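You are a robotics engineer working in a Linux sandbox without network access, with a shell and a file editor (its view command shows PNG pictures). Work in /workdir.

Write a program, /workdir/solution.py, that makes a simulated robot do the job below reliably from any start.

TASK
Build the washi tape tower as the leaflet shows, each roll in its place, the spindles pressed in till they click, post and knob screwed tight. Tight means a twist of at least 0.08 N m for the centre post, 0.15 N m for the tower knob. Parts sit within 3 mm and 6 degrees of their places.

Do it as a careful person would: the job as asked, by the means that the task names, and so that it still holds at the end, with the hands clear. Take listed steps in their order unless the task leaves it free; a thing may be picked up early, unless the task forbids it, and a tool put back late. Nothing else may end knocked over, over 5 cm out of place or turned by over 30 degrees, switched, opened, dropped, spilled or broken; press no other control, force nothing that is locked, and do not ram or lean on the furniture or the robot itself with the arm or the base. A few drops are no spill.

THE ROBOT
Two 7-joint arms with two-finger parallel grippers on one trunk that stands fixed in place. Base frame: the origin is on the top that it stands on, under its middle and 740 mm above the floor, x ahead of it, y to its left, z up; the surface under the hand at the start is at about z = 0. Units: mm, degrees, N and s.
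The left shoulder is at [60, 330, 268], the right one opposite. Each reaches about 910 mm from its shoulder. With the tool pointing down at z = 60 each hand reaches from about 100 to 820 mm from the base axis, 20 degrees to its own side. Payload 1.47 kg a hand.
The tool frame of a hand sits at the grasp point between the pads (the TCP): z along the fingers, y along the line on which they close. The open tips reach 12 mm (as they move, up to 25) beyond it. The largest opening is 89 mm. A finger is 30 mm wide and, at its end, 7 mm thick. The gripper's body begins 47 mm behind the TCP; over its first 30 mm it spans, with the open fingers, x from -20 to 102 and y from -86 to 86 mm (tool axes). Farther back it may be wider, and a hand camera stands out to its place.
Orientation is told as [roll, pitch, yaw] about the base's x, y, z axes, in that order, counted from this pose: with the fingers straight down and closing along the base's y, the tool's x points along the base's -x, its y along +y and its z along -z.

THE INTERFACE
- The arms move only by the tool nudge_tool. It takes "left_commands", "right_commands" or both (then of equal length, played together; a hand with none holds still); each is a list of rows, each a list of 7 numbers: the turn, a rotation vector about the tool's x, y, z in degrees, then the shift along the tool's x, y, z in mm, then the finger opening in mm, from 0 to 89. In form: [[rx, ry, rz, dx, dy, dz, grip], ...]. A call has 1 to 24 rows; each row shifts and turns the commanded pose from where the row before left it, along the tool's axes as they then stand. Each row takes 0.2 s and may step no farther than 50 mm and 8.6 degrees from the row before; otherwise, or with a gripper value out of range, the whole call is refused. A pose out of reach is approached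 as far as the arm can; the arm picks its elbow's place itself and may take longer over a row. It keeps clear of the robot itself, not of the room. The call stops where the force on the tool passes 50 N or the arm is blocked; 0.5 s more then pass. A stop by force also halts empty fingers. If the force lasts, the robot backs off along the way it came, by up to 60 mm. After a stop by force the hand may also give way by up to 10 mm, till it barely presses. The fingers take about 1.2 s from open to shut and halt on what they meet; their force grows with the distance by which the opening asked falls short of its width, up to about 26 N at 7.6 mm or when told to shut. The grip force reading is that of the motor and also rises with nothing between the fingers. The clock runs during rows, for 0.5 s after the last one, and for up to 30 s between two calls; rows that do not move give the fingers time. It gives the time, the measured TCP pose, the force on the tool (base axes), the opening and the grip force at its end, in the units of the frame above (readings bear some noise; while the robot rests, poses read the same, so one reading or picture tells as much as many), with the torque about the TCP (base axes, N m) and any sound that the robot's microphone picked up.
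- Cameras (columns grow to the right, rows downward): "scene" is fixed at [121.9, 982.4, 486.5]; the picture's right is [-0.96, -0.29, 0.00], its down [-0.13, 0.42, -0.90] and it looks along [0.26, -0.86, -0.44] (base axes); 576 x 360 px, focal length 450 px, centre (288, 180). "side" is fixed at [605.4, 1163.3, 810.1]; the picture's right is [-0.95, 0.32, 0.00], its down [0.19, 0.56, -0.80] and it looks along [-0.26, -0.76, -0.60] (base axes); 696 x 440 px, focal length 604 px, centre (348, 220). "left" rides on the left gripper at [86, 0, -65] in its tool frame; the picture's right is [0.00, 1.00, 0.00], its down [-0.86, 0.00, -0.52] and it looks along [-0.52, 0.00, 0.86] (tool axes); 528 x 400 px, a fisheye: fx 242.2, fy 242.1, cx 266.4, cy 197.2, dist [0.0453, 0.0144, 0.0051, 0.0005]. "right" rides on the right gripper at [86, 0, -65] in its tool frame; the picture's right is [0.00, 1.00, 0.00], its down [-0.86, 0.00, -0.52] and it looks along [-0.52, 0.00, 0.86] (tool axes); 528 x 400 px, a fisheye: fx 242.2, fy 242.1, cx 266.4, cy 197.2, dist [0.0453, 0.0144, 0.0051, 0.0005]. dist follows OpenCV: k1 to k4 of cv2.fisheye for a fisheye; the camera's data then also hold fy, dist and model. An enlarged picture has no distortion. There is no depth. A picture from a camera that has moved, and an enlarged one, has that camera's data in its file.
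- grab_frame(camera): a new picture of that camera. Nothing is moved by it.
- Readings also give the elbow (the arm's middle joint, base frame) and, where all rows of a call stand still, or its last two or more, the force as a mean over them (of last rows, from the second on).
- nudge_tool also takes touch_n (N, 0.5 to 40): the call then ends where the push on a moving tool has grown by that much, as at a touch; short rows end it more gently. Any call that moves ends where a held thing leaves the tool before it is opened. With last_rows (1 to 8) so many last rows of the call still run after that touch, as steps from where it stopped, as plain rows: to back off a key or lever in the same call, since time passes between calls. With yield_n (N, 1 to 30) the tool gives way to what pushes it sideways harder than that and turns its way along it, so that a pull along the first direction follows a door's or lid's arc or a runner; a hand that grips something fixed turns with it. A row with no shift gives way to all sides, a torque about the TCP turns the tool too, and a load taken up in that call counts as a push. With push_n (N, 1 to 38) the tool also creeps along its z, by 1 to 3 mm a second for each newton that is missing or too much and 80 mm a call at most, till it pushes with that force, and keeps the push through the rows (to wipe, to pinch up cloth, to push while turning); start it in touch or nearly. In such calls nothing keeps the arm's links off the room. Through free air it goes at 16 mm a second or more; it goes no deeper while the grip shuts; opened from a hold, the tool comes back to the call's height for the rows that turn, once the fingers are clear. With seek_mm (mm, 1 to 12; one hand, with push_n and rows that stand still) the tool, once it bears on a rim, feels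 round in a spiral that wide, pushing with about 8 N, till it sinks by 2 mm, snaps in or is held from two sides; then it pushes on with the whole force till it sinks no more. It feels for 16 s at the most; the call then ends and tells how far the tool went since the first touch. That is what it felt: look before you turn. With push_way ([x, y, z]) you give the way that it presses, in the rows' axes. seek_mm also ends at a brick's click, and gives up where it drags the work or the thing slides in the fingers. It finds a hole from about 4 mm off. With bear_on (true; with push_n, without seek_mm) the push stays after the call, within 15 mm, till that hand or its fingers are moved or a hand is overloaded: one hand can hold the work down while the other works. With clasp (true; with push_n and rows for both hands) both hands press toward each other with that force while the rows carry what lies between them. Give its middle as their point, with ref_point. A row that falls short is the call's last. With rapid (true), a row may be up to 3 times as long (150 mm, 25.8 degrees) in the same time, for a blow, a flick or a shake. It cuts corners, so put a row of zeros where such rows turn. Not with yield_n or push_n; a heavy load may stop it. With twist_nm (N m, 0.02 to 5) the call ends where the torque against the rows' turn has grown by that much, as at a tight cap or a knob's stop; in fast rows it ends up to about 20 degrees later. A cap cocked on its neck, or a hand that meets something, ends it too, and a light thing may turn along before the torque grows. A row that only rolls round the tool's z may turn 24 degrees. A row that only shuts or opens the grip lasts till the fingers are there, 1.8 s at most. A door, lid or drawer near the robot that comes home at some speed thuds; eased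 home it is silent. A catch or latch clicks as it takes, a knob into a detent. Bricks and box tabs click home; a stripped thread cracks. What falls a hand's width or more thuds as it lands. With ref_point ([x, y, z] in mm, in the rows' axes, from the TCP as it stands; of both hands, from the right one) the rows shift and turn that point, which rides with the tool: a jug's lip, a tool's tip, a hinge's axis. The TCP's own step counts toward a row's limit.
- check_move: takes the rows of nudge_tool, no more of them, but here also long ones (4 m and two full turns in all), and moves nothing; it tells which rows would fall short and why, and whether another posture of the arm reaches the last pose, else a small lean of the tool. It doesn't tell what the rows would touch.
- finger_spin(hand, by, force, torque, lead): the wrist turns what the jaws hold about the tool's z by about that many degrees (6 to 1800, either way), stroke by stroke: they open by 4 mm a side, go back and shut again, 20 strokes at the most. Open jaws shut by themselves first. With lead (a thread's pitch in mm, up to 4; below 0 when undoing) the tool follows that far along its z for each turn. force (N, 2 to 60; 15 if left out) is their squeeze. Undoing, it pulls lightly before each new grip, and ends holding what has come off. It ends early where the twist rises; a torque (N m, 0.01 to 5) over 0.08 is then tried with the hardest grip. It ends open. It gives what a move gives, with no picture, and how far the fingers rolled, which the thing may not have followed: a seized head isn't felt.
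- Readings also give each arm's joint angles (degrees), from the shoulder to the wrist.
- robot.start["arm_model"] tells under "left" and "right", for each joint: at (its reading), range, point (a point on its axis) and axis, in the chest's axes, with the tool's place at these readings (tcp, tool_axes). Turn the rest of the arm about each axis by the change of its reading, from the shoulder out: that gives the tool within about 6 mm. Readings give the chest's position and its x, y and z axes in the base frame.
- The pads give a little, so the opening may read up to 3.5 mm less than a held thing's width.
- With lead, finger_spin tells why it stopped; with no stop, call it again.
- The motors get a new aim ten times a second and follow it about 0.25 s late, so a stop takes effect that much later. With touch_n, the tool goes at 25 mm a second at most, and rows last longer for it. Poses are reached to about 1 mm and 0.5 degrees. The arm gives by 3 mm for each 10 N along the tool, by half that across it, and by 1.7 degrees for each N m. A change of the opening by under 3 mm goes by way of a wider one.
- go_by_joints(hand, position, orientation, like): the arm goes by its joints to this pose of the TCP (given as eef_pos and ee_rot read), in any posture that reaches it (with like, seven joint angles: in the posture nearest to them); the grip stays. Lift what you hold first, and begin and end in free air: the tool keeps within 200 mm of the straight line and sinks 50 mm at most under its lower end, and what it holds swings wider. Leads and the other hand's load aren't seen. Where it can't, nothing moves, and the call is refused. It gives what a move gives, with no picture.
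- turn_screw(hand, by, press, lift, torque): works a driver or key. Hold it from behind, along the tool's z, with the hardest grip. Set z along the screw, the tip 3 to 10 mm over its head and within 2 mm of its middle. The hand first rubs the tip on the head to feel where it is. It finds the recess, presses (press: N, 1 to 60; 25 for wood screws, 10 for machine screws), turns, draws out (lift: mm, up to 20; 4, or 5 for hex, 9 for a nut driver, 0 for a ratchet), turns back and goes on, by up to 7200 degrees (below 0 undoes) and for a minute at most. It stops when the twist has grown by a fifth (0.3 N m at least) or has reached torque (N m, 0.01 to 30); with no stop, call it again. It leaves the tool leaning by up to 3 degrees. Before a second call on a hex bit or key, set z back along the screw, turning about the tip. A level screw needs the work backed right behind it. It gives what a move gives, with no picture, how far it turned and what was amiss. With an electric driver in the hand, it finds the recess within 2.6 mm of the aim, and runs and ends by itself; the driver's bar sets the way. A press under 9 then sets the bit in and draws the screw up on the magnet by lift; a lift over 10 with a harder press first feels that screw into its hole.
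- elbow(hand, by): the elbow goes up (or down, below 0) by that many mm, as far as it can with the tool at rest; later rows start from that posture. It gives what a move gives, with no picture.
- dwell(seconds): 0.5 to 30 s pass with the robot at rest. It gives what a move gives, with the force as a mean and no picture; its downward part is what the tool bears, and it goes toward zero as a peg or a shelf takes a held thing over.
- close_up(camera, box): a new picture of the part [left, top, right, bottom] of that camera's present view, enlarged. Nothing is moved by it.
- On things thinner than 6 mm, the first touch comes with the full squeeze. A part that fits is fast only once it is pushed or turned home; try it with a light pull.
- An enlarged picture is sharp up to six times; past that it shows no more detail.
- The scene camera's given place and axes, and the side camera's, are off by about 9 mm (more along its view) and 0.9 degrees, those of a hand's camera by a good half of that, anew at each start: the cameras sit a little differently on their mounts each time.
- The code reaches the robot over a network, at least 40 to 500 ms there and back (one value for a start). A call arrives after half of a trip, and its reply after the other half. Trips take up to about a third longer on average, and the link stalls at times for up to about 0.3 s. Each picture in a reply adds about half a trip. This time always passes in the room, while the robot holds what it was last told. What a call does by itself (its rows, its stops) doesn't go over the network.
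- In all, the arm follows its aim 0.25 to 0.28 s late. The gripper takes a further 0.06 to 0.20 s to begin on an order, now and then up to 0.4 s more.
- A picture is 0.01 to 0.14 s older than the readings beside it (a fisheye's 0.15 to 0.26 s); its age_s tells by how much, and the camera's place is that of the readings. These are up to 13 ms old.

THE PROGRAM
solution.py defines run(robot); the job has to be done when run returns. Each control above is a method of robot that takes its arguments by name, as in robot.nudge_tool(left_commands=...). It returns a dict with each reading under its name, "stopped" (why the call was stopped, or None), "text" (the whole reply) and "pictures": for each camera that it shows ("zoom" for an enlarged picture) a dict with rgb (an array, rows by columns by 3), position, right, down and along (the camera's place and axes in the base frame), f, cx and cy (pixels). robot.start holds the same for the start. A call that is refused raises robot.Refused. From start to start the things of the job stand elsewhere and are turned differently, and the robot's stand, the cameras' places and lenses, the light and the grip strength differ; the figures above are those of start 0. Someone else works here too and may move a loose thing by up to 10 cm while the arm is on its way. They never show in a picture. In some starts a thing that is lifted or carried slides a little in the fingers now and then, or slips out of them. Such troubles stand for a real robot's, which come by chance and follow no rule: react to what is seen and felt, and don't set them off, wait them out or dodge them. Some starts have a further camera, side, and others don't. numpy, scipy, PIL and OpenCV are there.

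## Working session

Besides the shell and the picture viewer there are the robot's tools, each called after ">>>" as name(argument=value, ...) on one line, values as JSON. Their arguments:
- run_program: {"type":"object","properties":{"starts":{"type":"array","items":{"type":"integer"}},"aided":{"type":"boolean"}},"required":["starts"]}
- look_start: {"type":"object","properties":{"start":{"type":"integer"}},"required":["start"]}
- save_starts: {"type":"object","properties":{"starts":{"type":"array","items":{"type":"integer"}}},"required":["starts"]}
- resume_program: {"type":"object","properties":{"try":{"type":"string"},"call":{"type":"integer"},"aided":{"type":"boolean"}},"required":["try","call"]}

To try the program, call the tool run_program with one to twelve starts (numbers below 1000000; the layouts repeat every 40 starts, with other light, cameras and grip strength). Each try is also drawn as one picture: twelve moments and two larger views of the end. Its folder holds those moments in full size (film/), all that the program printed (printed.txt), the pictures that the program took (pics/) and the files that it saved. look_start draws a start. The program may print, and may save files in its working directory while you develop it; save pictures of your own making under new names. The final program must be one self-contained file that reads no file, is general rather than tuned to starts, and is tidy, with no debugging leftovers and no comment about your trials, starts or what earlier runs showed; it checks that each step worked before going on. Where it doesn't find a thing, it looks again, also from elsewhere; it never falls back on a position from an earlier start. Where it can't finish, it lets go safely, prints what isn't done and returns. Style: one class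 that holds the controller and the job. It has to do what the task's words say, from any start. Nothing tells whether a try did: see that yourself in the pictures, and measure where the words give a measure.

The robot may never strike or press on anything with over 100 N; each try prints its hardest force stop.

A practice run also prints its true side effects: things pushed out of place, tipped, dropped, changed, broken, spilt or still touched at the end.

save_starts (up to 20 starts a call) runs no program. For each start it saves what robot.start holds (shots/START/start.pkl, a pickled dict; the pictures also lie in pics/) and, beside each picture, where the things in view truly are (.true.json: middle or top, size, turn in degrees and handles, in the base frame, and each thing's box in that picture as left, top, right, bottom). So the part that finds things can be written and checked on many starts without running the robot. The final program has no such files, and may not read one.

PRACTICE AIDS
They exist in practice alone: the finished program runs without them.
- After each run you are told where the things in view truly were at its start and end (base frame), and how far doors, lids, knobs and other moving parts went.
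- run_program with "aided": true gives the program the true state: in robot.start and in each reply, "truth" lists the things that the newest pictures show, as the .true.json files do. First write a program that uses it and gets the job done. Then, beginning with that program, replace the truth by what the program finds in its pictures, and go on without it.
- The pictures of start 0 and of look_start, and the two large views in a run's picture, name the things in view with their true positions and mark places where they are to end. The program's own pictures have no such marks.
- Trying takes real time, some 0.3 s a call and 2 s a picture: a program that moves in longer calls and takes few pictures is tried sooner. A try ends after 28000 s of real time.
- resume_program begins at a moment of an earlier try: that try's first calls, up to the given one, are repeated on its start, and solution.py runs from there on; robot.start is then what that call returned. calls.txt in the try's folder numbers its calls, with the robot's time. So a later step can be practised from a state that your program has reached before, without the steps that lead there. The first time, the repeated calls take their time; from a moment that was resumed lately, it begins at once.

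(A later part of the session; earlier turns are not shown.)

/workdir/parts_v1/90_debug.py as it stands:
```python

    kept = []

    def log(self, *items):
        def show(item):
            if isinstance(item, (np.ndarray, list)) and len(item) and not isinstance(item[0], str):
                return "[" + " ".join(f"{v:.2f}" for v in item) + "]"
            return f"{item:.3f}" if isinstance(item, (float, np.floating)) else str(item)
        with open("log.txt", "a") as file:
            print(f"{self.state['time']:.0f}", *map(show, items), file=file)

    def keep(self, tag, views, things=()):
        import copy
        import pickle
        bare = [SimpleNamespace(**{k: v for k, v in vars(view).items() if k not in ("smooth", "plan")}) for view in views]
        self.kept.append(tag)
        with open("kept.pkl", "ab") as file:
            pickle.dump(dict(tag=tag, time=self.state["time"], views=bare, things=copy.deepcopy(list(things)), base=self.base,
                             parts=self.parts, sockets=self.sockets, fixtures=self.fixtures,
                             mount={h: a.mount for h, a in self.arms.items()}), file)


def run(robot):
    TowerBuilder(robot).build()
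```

>>> run_program(starts=[6,9,10,12], aided=true)

```text
start 6: the program ran to its end; ended at 990 s after 604 calls; force stops 0; side effects: tower base is still touched; picture: runs/024_start6/film.png
truly, at the start (base frame, mm): tape tower base middle [284.0, -8.0, 13.0], turned -9.0 degrees; three-armed plate middle [203.0, -221.0, 5.0], turned -24.0 degrees; maple washi roll middle [383.0, 138.0, 8.0], turned 18.0 degrees; striped washi roll middle [113.0, 414.0, 8.0], turned -86.0 degrees; daisy washi roll middle [341.0, 344.0, 8.0], turned -131.0 degrees; spotted washi roll middle [299.0, 421.0, 8.0], turned -119.0 degrees; fern washi roll middle [267.0, 250.0, 8.0], turned -80.0 degrees; striped washi roll middle [426.0, 376.0, 8.0], turned -79.0 degrees; starry washi roll middle [283.0, 146.0, 8.0], turned 101.0 degrees; spotted washi roll middle [152.0, 48.0, 8.0], turned -76.0 degrees; maple washi roll middle [198.0, 345.0, 15.0], turned 90.0 degrees; fern washi roll middle [263.0, 328.0, 8.0], turned 59.0 degrees; starry washi roll middle [338.0, 260.0, 8.0], turned -53.0 degrees; centre post middle [416.0, -85.0, 46.0], turned -90.0 degrees; tape spindle middle [86.0, 31.0, 41.0], turned 148.0 degrees; tape spindle middle [346.0, -192.0, 41.0], turned -108.0 degrees
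truly, at the end (base frame, mm): tape tower base middle [293.0, -18.0, 12.0], turned -35.0 degrees; three-armed plate middle [298.0, -10.0, 85.0], turned -35.0 degrees; maple washi roll middle [383.0, 138.0, 8.0], turned 18.0 degrees; striped washi roll middle [113.0, 414.0, 8.0], turned -86.0 degrees; daisy washi roll middle [341.0, 344.0, 8.0], turned -131.0 degrees; spotted washi roll middle [299.0, 421.0, 8.0], turned -119.0 degrees; fern washi roll middle [267.0, 250.0, 8.0], turned -80.0 degrees; striped washi roll middle [426.0, 376.0, 8.0], turned -79.0 degrees; starry washi roll middle [283.0, 146.0, 8.0], turned 101.0 degrees; spotted washi roll middle [152.0, 48.0, 8.0], turned -76.0 degrees; maple washi roll middle [198.0, 345.0, 15.0], turned 90.0 degrees; fern washi roll middle [263.0, 328.0, 8.0], turned 59.0 degrees; starry washi roll middle [338.0, 260.0, 8.0], turned -53.0 degrees; centre post middle [293.0, -18.0, 57.0], turned -125.0 degrees; tape spindle middle [313.0, -59.0, 47.0], turned 68.0 degrees; tape spindle middle [319.0, 20.0, 47.0], turned -158.0 degrees
spindle in the red ring: it is not in the fingers
knob: no hand can get straight over it
trouble while steadying

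start 9: the program ran to its end; ended at 1144 s after 675 calls; force stops 0; side effects: none; picture: runs/024_start9/film.png
truly, at the start (base frame, mm): tape tower base middle [408.0, 333.0, 13.0], turned -97.0 degrees; three-armed plate middle [104.0, 183.0, 5.0], turned -14.0 degrees; maple washi roll middle [153.0, 381.0, 8.0], turned -139.0 degrees; striped washi roll middle [331.0, 148.0, 8.0], turned -2.0 degrees; daisy washi roll middle [251.0, 600.0, 8.0], turned -121.0 degrees; spotted washi roll middle [345.0, 511.0, 8.0], turned -52.0 degrees; fern washi roll middle [342.0, 679.0, 8.0], turned -109.0 degrees; striped washi roll middle [276.0, 438.0, 8.0], turned 112.0 degrees; starry washi roll middle [331.0, 587.0, 8.0], turned -167.0 degrees; spotted washi roll middle [518.0, 562.0, 8.0], turned -96.0 degrees; maple washi roll middle [162.0, 621.0, 15.0], turned -160.0 degrees; fern washi roll middle [415.0, 621.0, 8.0], turned 67.0 degrees; starry washi roll middle [215.0, 513.0, 8.0], turned 158.0 degrees; centre post middle [453.0, 151.0, 46.0], turned -124.0 degrees; tape spindle middle [209.0, 195.0, 41.0], turned 43.0 degrees; tape spindle middle [263.0, 316.0, 41.0], turned 113.0 degrees
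truly, at the end (base frame, mm): tape tower base middle [403.0, 323.0, 13.0], turned 176.0 degrees; three-armed plate middle [410.0, 327.0, 86.0], turned -65.0 degrees; maple washi roll middle [153.0, 381.0, 8.0], turned -139.0 degrees; striped washi roll middle [331.0, 148.0, 8.0], turned -2.0 degrees; daisy washi roll middle [251.0, 600.0, 8.0], turned -121.0 degrees; spotted washi roll middle [345.0, 511.0, 8.0], turned -52.0 degrees; fern washi roll middle [342.0, 679.0, 8.0], turned -109.0 degrees; striped washi roll middle [276.0, 438.0, 8.0], turned 112.0 degrees; starry washi roll middle [331.0, 587.0, 8.0], turned -167.0 degrees; spotted washi roll middle [518.0, 562.0, 8.0], turned -96.0 degrees; maple washi roll middle [162.0, 621.0, 15.0], turned -160.0 degrees; fern washi roll middle [415.0, 621.0, 8.0], turned 67.0 degrees; starry washi roll middle [215.0, 513.0, 8.0], turned 158.0 degrees; centre post middle [403.0, 323.0, 57.0], turned -179.0 degrees; tape spindle middle [400.0, 277.0, 47.0], turned -21.0 degrees; tape spindle middle [365.0, 348.0, 48.0], turned -102.0 degrees
done

start 10: the program ran to its end; ended at 1194 s after 630 calls; force stops 0; side effects: none; picture: runs/024_start10/film.png
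truly, at the start (base frame, mm): tape tower base middle [408.0, 294.0, 13.0], turned -88.0 degrees; three-armed plate middle [193.0, 153.0, 5.0], turned 121.0 degrees; maple washi roll middle [314.0, 448.0, 8.0], turned 170.0 degrees; striped washi roll middle [377.0, 625.0, 8.0], turned -29.0 degrees; daisy washi roll middle [224.0, 625.0, 8.0], turned 66.0 degrees; spotted washi roll middle [166.0, 515.0, 8.0], turned -63.0 degrees; fern washi roll middle [465.0, 451.0, 8.0], turned -96.0 degrees; striped washi roll middle [445.0, 630.0, 8.0], turned 90.0 degrees; starry washi roll middle [576.0, 630.0, 8.0], turned 38.0 degrees; spotted washi roll middle [333.0, 548.0, 8.0], turned -64.0 degrees; maple washi roll middle [83.0, 614.0, 15.0], turned 47.0 degrees; fern washi roll middle [395.0, 451.0, 8.0], turned -9.0 degrees; starry washi roll middle [233.0, 280.0, 8.0], turned 124.0 degrees; centre post middle [351.0, 112.0, 46.0], turned -123.0 degrees; tape spindle middle [283.0, 369.0, 41.0], turned 112.0 degrees; tape spindle middle [167.0, 429.0, 41.0], turned -156.0 degrees
truly, at the end (base frame, mm): tape tower base middle [410.0, 285.0, 13.0], turned -121.0 degrees; three-armed plate middle [403.0, 280.0, 86.0], turned 118.0 degrees; maple washi roll middle [314.0, 448.0, 8.0], turned 170.0 degrees; striped washi roll middle [377.0, 625.0, 8.0], turned -29.0 degrees; daisy washi roll middle [224.0, 625.0, 8.0], turned 66.0 degrees; spotted washi roll middle [166.0, 515.0, 8.0], turned -63.0 degrees; fern washi roll middle [465.0, 451.0, 8.0], turned -96.0 degrees; striped washi roll middle [445.0, 630.0, 8.0], turned 90.0 degrees; starry washi roll middle [576.0, 630.0, 8.0], turned 38.0 degrees; spotted washi roll middle [333.0, 548.0, 8.0], turned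 -64.0 degrees; maple washi roll middle [83.0, 614.0, 15.0], turned 47.0 degrees; fern washi roll middle [395.0, 451.0, 8.0], turned -9.0 degrees; starry washi roll middle [233.0, 280.0, 8.0], turned 124.0 degrees; centre post middle [410.0, 285.0, 57.0], turned -130.0 degrees; tape spindle middle [370.0, 262.0, 47.0], turned -54.0 degrees; tape spindle middle [450.0, 261.0, 48.0], turned 141.0 degrees
done

start 12: the program ran to its end; ended at 1329 s after 880 calls; force stops 0; side effects: none; picture: runs/024_start12/film.png
truly, at the start (base frame, mm): tape tower base middle [403.0, 285.0, 13.0], turned -176.0 degrees; three-armed plate middle [108.0, 130.0, 5.0], turned 100.0 degrees; maple washi roll middle [144.0, 450.0, 8.0], turned -37.0 degrees; striped washi roll middle [356.0, 39.0, 8.0], turned 125.0 degrees; daisy washi roll middle [235.0, 581.0, 8.0], turned 127.0 degrees; spotted washi roll middle [152.0, 262.0, 8.0], turned -84.0 degrees; fern washi roll middle [452.0, 460.0, 8.0], turned -55.0 degrees; striped washi roll middle [251.0, 304.0, 8.0], turned 48.0 degrees; starry washi roll middle [350.0, 570.0, 8.0], turned 25.0 degrees; spotted washi roll middle [159.0, 335.0, 8.0], turned -153.0 degrees; maple washi roll middle [357.0, 444.0, 15.0], turned 176.0 degrees; fern washi roll middle [260.0, 395.0, 8.0], turned -93.0 degrees; starry washi roll middle [595.0, 492.0, 8.0], turned -14.0 degrees; centre post middle [460.0, 144.0, 46.0], turned -73.0 degrees; tape spindle middle [422.0, 12.0, 41.0], turned 75.0 degrees; tape spindle middle [248.0, 215.0, 41.0], turned 122.0 degrees
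truly, at the end (base frame, mm): tape tower base middle [397.0, 279.0, 13.0], turned -151.0 degrees; three-armed plate middle [400.0, 272.0, 86.0], turned -151.0 degrees; maple washi roll middle [144.0, 450.0, 8.0], turned -37.0 degrees; striped washi roll middle [356.0, 39.0, 8.0], turned 125.0 degrees; daisy washi roll middle [235.0, 581.0, 8.0], turned 127.0 degrees; spotted washi roll middle [152.0, 262.0, 8.0], turned -84.0 degrees; fern washi roll middle [452.0, 460.0, 8.0], turned -55.0 degrees; striped washi roll middle [251.0, 304.0, 8.0], turned 48.0 degrees; starry washi roll middle [350.0, 570.0, 8.0], turned 25.0 degrees; spotted washi roll middle [159.0, 335.0, 8.0], turned -153.0 degrees; maple washi roll middle [357.0, 444.0, 15.0], turned 176.0 degrees; fern washi roll middle [260.0, 395.0, 8.0], turned -93.0 degrees; starry washi roll middle [595.0, 492.0, 8.0], turned -14.0 degrees; centre post middle [397.0, 279.0, 57.0], turned -29.0 degrees; tape spindle middle [351.0, 280.0, 48.0], turned 134.0 degrees; tape spindle middle [419.0, 239.0, 48.0], turned 90.0 degrees
done
```

```bash
cd /workdir && for s in 6 9 10 12; do echo "=== $s"; grep -E "RUNG|HEARD|LOAD|steady|UNDONE|END|TROUBLE" runs/024_start$s/printed.txt | cut -c1-260; done
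```

```text
=== 6
trouble while steadying
=== 9
=== 10
=== 12
```

```bash
cd /workdir && ls runs/024_start9 && cat parts/90_debug.py
```

```text
calls.txt
film
film.png
kept.pkl
log.txt
pics
printed.txt
solution.py

    def log(self, *items):
        def show(item):
            if isinstance(item, (np.ndarray, list)) and len(item) and not isinstance(item[0], str):
                return "[" + " ".join(f"{v:.2f}" for v in item) + "]"
            return f"{item:.3f}" if isinstance(item, (float, np.floating)) else str(item)
        with open("log.txt", "a") as file:
            print(f"{self.state['time']:.0f}", *map(show, items), file=file)

    def keep(self, tag, views, things=()):
        import copy
        import pickle
        bare = [SimpleNamespace(**{k: v for k, v in vars(view).items() if k not in ("smooth", "plan")}) for view in views]
        for view in bare:
            view.rgb = cv2.imencode(".jpg", np.ascontiguousarray(view.rgb), [cv2.IMWRITE_JPEG_QUALITY, 97, cv2.IMWRITE_JPEG_SAMPLING_FACTOR, cv2.IMWRITE_JPEG_SAMPLING_FACTOR_444])[1]
        with open("kept.pkl", "ab") as file:
            pickle.dump(dict(tag=tag, time=self.state["time"], views=bare, things=copy.deepcopy(list(things)), base=self.base,
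                             parts=self.parts, sockets=self.sockets, fixtures=self.fixtures,
                             mount={h: a.mount for h, a in self.arms.items()}), file)



def run(robot):
    TowerBuilder(robot).build()
```

```bash
cd /workdir && for s in 6 9 10 12; do echo "=== $s"; grep -E "RUNG|HEARD|LOAD|steady|UNDONE|END|TROUBLE" runs/024_start$s/log.txt | cut -c1-230; done
```

```text
=== 6
304 RUNG post 0.080 stopped True turned -1.200 moment -0.022 -0.039 [-0.42 0.03 0.06] dz 0.000 loose 0 base -8/0 plat -24/0 post -81/0
325 RUNG post 0.130 stopped True turned -9.400 moment 0.030 0.013 [-0.24 0.26 -0.17] dz -0.100 loose 0 base -8/0 plat -24/0 post -89/0
346 RUNG post 0.190 stopped False turned -23.800 moment 0.115 0.142 [-1.24 1.37 5.36] dz -0.300 loose 0 base -8/0 plat -24/0 post -98/0
363 RUNG post 0.190 stopped True turned -2.000 moment -0.030 -0.020 [-0.03 -0.02 0.17] dz 0.000 loose 0 base -8/0 plat -24/0 post -98/0
379 RUNG post 0.190 stopped True turned -2.400 moment 0.010 0.013 [-0.31 0.05 0.17] dz 0.000 loose 0 base -8/0 plat -24/0 post -98/0
420 HEARD nudge_tool snap
486 HEARD nudge_tool snap
552 HEARD nudge_tool snap
614 TROUBLE spindle in the red ring it is not in the fingers [260.60 -26.20 109.10] 9.900 0
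916 HEARD nudge_tool pop
958 RUNG knob 0.080 stopped True turned -0.400 moment -0.087 -0.037 [-0.44 0.70 0.04] dz 0.000 loose 1 base -35/0 plat -35/0 post -125/0
988 steady right [266.30 54.90 35.50] [266.40 54.72 38.73] [-1.30 -4.14 13.30] 12
988 TROUBLE knob no hand can get straight over it [266.30 54.90 35.50] 0.000 1
=== 9
360 RUNG post 0.080 stopped True turned -2.900 moment 0.005 -0.015 [-0.33 -0.03 0.32] dz 0.000 loose 0 base -107/0 plat -14/0 post -93/0
385 RUNG post 0.120 stopped True turned -15.700 moment -0.075 -0.042 [-0.89 1.08 0.23] dz -0.300 loose 0 base -107/0 plat -14/0 post -101/0
440 HEARD nudge_tool snap
501 HEARD nudge_tool snap
554 HEARD nudge_tool snap
886 RUNG knob 0.080 stopped True turned -8.400 moment 0.035 0.012 [-0.07 0.47 0.26] dz -0.100 loose 0 base -125/0 plat -5/0 post -119/0
925 steady right [395.80 240.90 32.90] [393.75 241.02 35.41] [-1.32 -1.25 11.42] 12
940 LOAD 0.000 [-1.37 -0.55 11.91]
957 RUNG knob 0.110 stopped True turned -2.100 moment -0.057 -0.037 [0.17 -0.05 0.37] dz -0.100 loose 0 base -125/0 plat -5/0 post -119/0
979 RUNG knob 0.140 stopped True turned -10.700 moment -0.025 -0.002 [-0.20 0.03 0.04] dz 0.000 loose 0 base -131/0 plat -11/0 post -125/0
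1013 RUNG knob 0.170 stopped False turned -17.700 moment 0.092 0.059 [-1.38 -2.22 0.28] dz 0.200 loose 0 base -143/0 plat -23/0 post -137/0
1032 RUNG knob 0.190 stopped True turned -0.800 moment -0.135 -0.058 [0.60 -0.49 -0.02] dz 0.000 loose 0 base -143/0 plat -24/0 post -138/0
1055 HEARD nudge_tool pop, pop
1058 RUNG knob 0.210 stopped True turned -14.600 moment 0.030 -0.017 [1.64 0.23 0.42] dz 1.100 loose 2 base -151/2 plat -33/2 post -146/2
1089 RUNG knob 0.230 stopped False turned -18.000 moment 0.012 -0.004 [-0.30 -0.11 -1.66] dz 0.200 loose 2 base -166/0 plat -47/0 post -161/0
1112 RUNG knob 0.250 stopped False turned -17.800 moment 0.033 0.026 [-0.13 0.22 0.28] dz 0.200 loose 2 base 176/0 plat -65/0 post -179/0
1139 END 2 base 176/0 plat -65/0 post -179/0
=== 10
389 RUNG post 0.080 stopped True turned -1.000 moment -0.033 -0.029 [-0.63 -0.05 0.06] dz 0.000 loose 0 base -89/0 plat 121/0 post -91/0
414 RUNG post 0.120 stopped True turned -6.800 moment -0.037 -0.034 [-0.66 0.03 0.25] dz 0.000 loose 0 base -89/0 plat 121/0 post -97/0
472 HEARD nudge_tool snap
528 HEARD nudge_tool snap
586 HEARD nudge_tool snap
643 HEARD nudge_tool pop
650 HEARD nudge_tool snap
932 RUNG knob 0.080 stopped True turned -1.000 moment -0.018 0.003 [-0.31 -0.20 0.59] dz 0.000 loose 0 base -97/0 plat 143/0 post -105/0
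975 steady right [434.70 206.60 33.00] [434.21 207.97 35.23] [-0.74 -1.12 11.63] 13
990 LOAD 0.000 [-0.26 -1.30 11.22]
1011 RUNG knob 0.110 stopped True turned -4.300 moment -0.030 0.007 [-0.10 -0.13 0.22] dz -0.100 loose 0 base -97/0 plat 142/0 post -105/0
1034 RUNG knob 0.140 stopped True turned -5.500 moment 0.018 0.024 [-0.20 -0.43 0.49] dz 0.000 loose 0 base -97/0 plat 142/0 post -105/0
1055 RUNG knob 0.170 stopped True turned -2.600 moment 0.005 0.028 [-0.09 -0.18 -0.30] dz 0.000 loose 0 base -97/0 plat 142/0 post -106/0
1078 RUNG knob 0.190 stopped True turned -7.200 moment -0.048 -0.034 [0.14 0.09 0.08] dz 0.000 loose 0 base -98/0 plat 141/0 post -107/0
1102 RUNG knob 0.210 stopped True turned -8.900 moment -0.068 -0.031 [0.00 -0.12 -0.15] dz -0.300 loose 0 base -98/0 plat 141/0 post -107/0
1126 HEARD nudge_tool pop
1129 RUNG knob 0.230 stopped False turned -18.100 moment 0.028 0.014 [0.45 -0.48 -2.38] dz 0.300 loose 1 base -115/0 plat 124/0 post -124/0
1154 HEARD nudge_tool pop, pop
1158 RUNG knob 0.250 stopped False turned -17.700 moment 0.158 0.084 [-0.49 0.18 -0.11] dz -0.200 loose 3 base -121/0 plat 118/0 post -130/0
1188 END 3 base -121/0 plat 118/0 post -130/0
=== 12
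328 RUNG post 0.080 stopped True turned -1.800 moment -0.050 -0.020 [-0.07 -0.11 0.21] dz 0.000 loose 0 base 179/0 plat 100/0 post -43/0
349 RUNG post 0.130 stopped True turned -10.100 moment 0.018 -0.016 [-2.17 -0.05 1.03] dz -0.100 loose 0 base 179/0 plat 100/0 post -53/0
374 RUNG post 0.190 stopped False turned -23.400 moment 0.095 0.108 [-1.31 1.75 5.32] dz -0.700 loose 0 base 178/0 plat 100/0 post -60/0
397 RUNG post 0.190 stopped True turned -14.100 moment 0.000 -0.023 [-0.37 0.10 0.14] dz -0.500 loose 0 base 178/0 plat 100/0 post -60/0
420 RUNG post 0.190 stopped True turned -13.200 moment 0.003 0.033 [0.21 0.13 0.45] dz -0.300 loose 0 base 178/0 plat 100/0 post -60/0
462 HEARD nudge_tool snap
509 HEARD nudge_tool snap
557 HEARD nudge_tool snap
607 HEARD nudge_tool pop
687 HEARD nudge_tool snap
927 RUNG knob 0.080 stopped True turned -2.900 moment 0.000 0.000 [-0.02 0.16 -0.20] dz 0.000 loose 0 base 171/0 plat 171/0 post -67/0
960 steady right [454.80 226.10 35.70] [454.80 225.05 38.83] [-2.36 -3.96 11.40] 11
972 LOAD 0.000 [-1.74 -3.56 11.43]
990 RUNG knob 0.110 stopped True turned -5.800 moment -0.092 -0.046 [0.17 -0.50 0.00] dz 0.000 loose 0 base 171/0 plat 171/0 post -67/0
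1009 RUNG knob 0.140 stopped True turned -8.200 moment -0.043 -0.019 [-0.18 -0.11 0.07] dz 0.000 loose 0 base 167/0 plat 167/0 post -71/0
1033 RUNG knob 0.170 stopped True turned -15.700 moment -0.033 -0.009 [0.26 0.23 0.06] dz 0.000 loose 0 base 161/0 plat 161/0 post -77/0
1049 RUNG knob 0.190 stopped True turned -1.100 moment -0.105 -0.048 [-0.24 0.13 -0.23] dz 0.000 loose 0 base 160/0 plat 160/0 post -78/0
1065 RUNG knob 0.210 stopped True turned -2.200 moment -0.040 -0.033 [0.14 0.07 0.12] dz 0.000 loose 0 base 158/0 plat 158/0 post -80/0
1089 RUNG knob 0.230 stopped False turned -17.600 moment 0.017 -0.006 [-0.25 0.51 -0.04] dz -0.100 loose 0 base 144/0 plat 144/0 post -94/0
1109 RUNG knob 0.250 stopped True turned -4.900 moment -0.030 -0.053 [0.21 0.19 0.00] dz 0.200 loose 0 base 141/0 plat 140/0 post -98/0
1132 UNDONE 0 base 173/0 plat 173/0 post -65/0
1132 LOAD 8.000 [0.30 0.70 0.80]
1151 RUNG knob 0.110 stopped True turned -0.800 moment -0.068 -0.074 [-0.49 1.23 -0.29] dz -0.100 loose 0 base 174/0 plat 174/0 post -65/0
1172 RUNG knob 0.140 stopped True turned -4.100 moment -0.078 -0.064 [-0.66 0.09 -0.56] dz -0.400 loose 0 base 174/0 plat 174/0 post -64/0
1193 RUNG knob 0.170 stopped True turned -5.200 moment -0.060 -0.027 [0.15 1.02 0.43] dz -0.500 loose 0 base 174/0 plat 174/0 post -64/0
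1214 RUNG knob 0.190 stopped True turned -4.800 moment 0.012 0.009 [0.06 0.04 -0.08] dz -0.300 loose 0 base 174/0 plat 174/0 post -64/0
1237 RUNG knob 0.210 stopped True turned -6.000 moment -0.055 -0.055 [-0.04 0.04 0.21] dz -0.400 loose 0 base 174/0 plat 174/0 post -64/0
1261 RUNG knob 0.230 stopped True turned -7.600 moment -0.005 0.018 [-0.04 0.05 0.41] dz -0.800 loose 0 base 174/0 plat 174/0 post -64/0
1283 RUNG knob 0.250 stopped True turned -8.300 moment -0.037 0.013 [-0.56 -0.17 -0.27] dz -0.500 loose 0 base 174/0 plat 174/0 post -65/0
1311 UNDONE 0 base -150/0 plat -150/0 post -28/0
1324 END 0 base -151/0 plat -151/0 post -29/0
```

```bash
cd /workdir && awk '$1>=780' runs/024_start6/log.txt | cut -c1-250; echo; awk '$1>=590 && $1<=700' runs/024_start6/log.txt | cut -c1-250
```

```text
783 stroke 0 279.781 False [300.40 -9.00 130.70] 131.500 [-0.99 0.56 4.34] -0.010 0 base -8/0 plat -8/0 post -98/0
793      press [298.70 -9.90 130.70] [-0.13 -0.17 0.53]
795      press [298.70 -10.00 130.70] [-0.65 0.68 2.95]
796      press [298.80 -10.00 130.70] [-1.88 1.13 5.53]
805 stroke 1 280.006 False [300.20 -10.10 129.90] 130.723 [0.52 -0.73 5.53] 0.060 0 base -8/0 plat -8/0 post -98/0
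816      press [298.40 -11.40 129.60] [-1.85 -0.06 0.51]
817      press [298.20 -11.40 129.50] [-2.88 0.48 2.75]
818      press [298.40 -11.40 129.50] [-3.88 -0.23 5.43]
820      press [297.70 -11.30 129.20] [-2.11 0.10 4.50]
828 stroke 2 280.124 False [299.00 -11.50 128.30] 129.945 [3.00 -1.66 1.95] 0.050 0 base -10/0 plat -10/0 post -100/0
838      press [297.90 -12.20 130.00] [1.97 -0.52 1.01]
840      press [298.30 -12.40 129.70] [0.63 1.04 5.05]
848 stroke 3 279.976 False [297.50 -12.90 128.70] 129.167 [-0.60 0.33 3.31] 0.040 0 base -11/0 plat -12/0 post -102/0
858      press [296.40 -13.50 128.50] [-0.15 -0.20 0.16]
860      press [296.40 -13.60 128.50] [-1.01 0.49 2.65]
861      press [296.50 -13.60 128.50] [-2.01 1.27 5.19]
870 stroke 4 280.014 False [296.90 -13.60 127.60] 128.389 [-1.56 3.47 6.54] 0.010 0 base -12/0 plat -12/0 post -102/0
880      press [295.70 -14.70 127.50] [0.49 -0.56 0.28]
881      press [295.70 -14.70 127.50] [0.01 0.73 2.77]
883      press [295.80 -14.80 127.50] [-0.77 0.87 5.02]
892 stroke 5 279.991 False [296.20 -16.10 126.50] 127.611 [0.56 -3.18 2.05] 0.030 0 base -20/0 plat -20/0 post -110/0
902      press [295.00 -17.40 127.10] [-2.37 -1.14 0.75]
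904      press [295.00 -17.40 126.90] [-3.50 0.61 4.30]
913 stroke 6 280.046 False [294.20 -17.10 125.60] 126.834 [-1.56 0.81 1.24] 0.000 0 base -31/0 plat -31/0 post -121/0
916 HEARD nudge_tool pop
924      press [292.40 -17.90 125.80] [-2.55 -0.44 0.11]
925      press [292.10 -18.10 125.50] [-3.59 1.01 4.25]
937 stroke 7 246.332 True [292.70 -17.70 124.50] 126.056 [-0.63 0.05 0.27] -0.080 1 base -35/0 plat -35/0 post -125/0
952      press [292.30 -17.50 124.80] [0.41 -0.39 0.24]
953      press [292.30 -17.60 124.80] [-0.64 0.40 2.38]
955      press [292.40 -17.60 124.80] [-2.65 1.67 7.43]
958 RUNG knob 0.080 stopped True turned -0.400 moment -0.087 -0.037 [-0.44 0.70 0.04] dz 0.000 loose 1 base -35/0 plat -35/0 post -125/0
962   tower [293.39 -17.23 0.05] [0.69 0.47 0.05] 56 -64.920 q 0.483
962 inspect knob [-0.08 -0.19 -1.12] q 0.653
968 check right [239.49 97.96 98.23] right hand would fall short: row 17, 18, 19 (row 17: the arm would meet the other arm; short by 22.0 mm and 1.0 degrees; no clear posture reaches the last pose from here; it does with the tool turned by [6.0, 11.0
968 check right [239.49 97.96 98.23] right hand would fall short: row 16, 17, 18 (row 16: the arm would meet the other arm; short by 22.0 mm and 5.0 degrees; no clear posture reaches the last pose from here; it does with the tool turned by [-4.0, 10.
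984      press [266.50 54.70 36.40] [-0.18 0.38 0.06]
986      press [266.30 54.80 35.60] [-0.05 -0.64 3.55]
987      press [266.30 54.90 35.60] [-0.43 -2.52 7.70]
988      press [266.30 54.90 35.50] [-1.30 -4.14 13.30]
988 steady right [266.30 54.90 35.50] [266.40 54.72 38.73] [-1.30 -4.14 13.30] 12
988 check left [293.39 -17.23 125.74] left hand would fall short: row 11, 12, 13, 14, 15, 16 (row 11: the arm would meet the other arm; short by 14.0 mm and 1.0 degrees; no clear posture reaches the last pose from here; it does with the tool turned b
988 TROUBLE knob no hand can get straight over it [266.30 54.90 35.50] 0.000 1

590       [0.37 -0.55 4.98] [0.20 0.06 -1.84]
591       [-0.40 -0.82 4.00] [-2.06 -0.73 0.62]
592       [0.55 0.14 3.69] [-2.24 -2.34 3.58]
592 contact 1.100 240 False [-0.41 -0.96 9.05] 9.000
592      held [0.81 0.30 0.01] [-0.19 0.69 0.00] 0.470
592   tower [291.19 -9.02 0.27] [0.54 -0.59 0.13] 0 -39.358 q 0.648
595       [-0.01 0.16 6.43] [-0.41 -1.29 0.17]
596       [0.27 0.21 6.13] [-1.39 -2.87 4.18]
596 contact 1.100 120 False [-0.36 0.90 11.36] 9.000
596      held [-2.02 1.05 -0.00] [-0.09 0.04 -0.00] 0.444
596   tower [291.52 -9.82 0.77] [0.33 -0.80 0.49] 0 -38.956 q 0.526
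599       [0.26 -0.77 5.89] [-0.89 0.15 -1.46]
600       [0.23 -0.46 5.80] [-1.45 -3.69 4.15]
600 contact 1.100 300 False [0.78 -1.41 10.53] 9.000
600      held [-1.56 0.24 -0.00] [-0.19 0.38 -0.00] 0.387
600   tower [293.38 -12.13 0.67] [1.86 -2.30 -0.10] 56 -37.618 q 0.434
606       [0.09 -0.44 5.77] [-0.69 -0.33 -1.26]
607       [-0.08 -0.65 4.86] [-1.53 -1.45 0.67]
609       [0.21 -0.54 3.97] [-2.60 -3.92 5.83]
609 contact 2.000 0 False [1.91 -0.83 8.80] 9.000
609      held [-0.17 0.08 -0.00] [-0.22 -0.21 0.00] 0.372
609   tower [298.02 -12.70 0.73] [4.65 -0.58 0.06] 56 -36.697 q 0.431
614 TROUBLE spindle in the red ring it is not in the fingers [260.60 -26.20 109.10] 9.900 0
635   found purple roll [152.30 47.27 0.00] [0.00 0.00 1.00] 1.256 [-0.27 0.10 -0.51] 0.732
635   tower [298.71 -10.35 0.01] [0.69 2.35 -0.72] 0 -36.906 q 0.592
635 inspect spindle in the red ring [0.00 0.04 -0.41] q 0.443
635   tower [298.75 -10.36 -0.16] [0.03 -0.01 -0.17] 0 -36.915 q 0.592
635 inspect spindle in the red ring [-0.02 0.01 -0.38] q 0.444
635 plan plate right lean 15.000 heading 65.052 21.404
666 pick plate [198.64 -229.06 -0.04] [-1.37 -0.57 -0.04] q 0.768
673 gripped 29.900 27.700 [-21.02 -0.00 36.64]
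678      held [-1.12 0.01 -0.00] [0.12 -0.09 0.04] 0.769
678   tower [298.51 -10.53 0.01] [-0.24 -0.17 0.17] 0 -36.930 q 0.632
682       [0.28 0.07 18.66] [-0.17 -0.14 -1.36]
684       [0.29 0.02 17.60] [0.06 0.05 -0.11]
685       [-0.51 0.62 15.50] [-0.41 -0.02 0.21]
687       [0.39 -0.08 14.30] [0.11 0.07 -0.01]
688       [-0.11 -0.18 12.50] [0.10 -0.58 0.50]
690       [-0.11 -0.28 11.40] [0.00 -0.32 0.33]
691       [0.28 -0.03 9.56] [-0.55 -1.62 0.44]
692       [-0.41 0.29 7.46] [0.17 -1.84 0.60]
694       [0.36 0.31 6.00] [-0.06 -0.16 0.13]
695       [-0.04 -0.39 4.80] [-0.09 0.10 -0.06]
697       [-0.24 0.01 3.30] [0.01 -0.01 0.03]
698       [-0.34 0.11 1.80] [0.38 0.11 0.06]
699       [0.46 -0.49 -0.40] [-0.14 -0.02 -0.10]
699      press [302.80 18.90 114.60] [-0.14 -0.02 -0.10]
```

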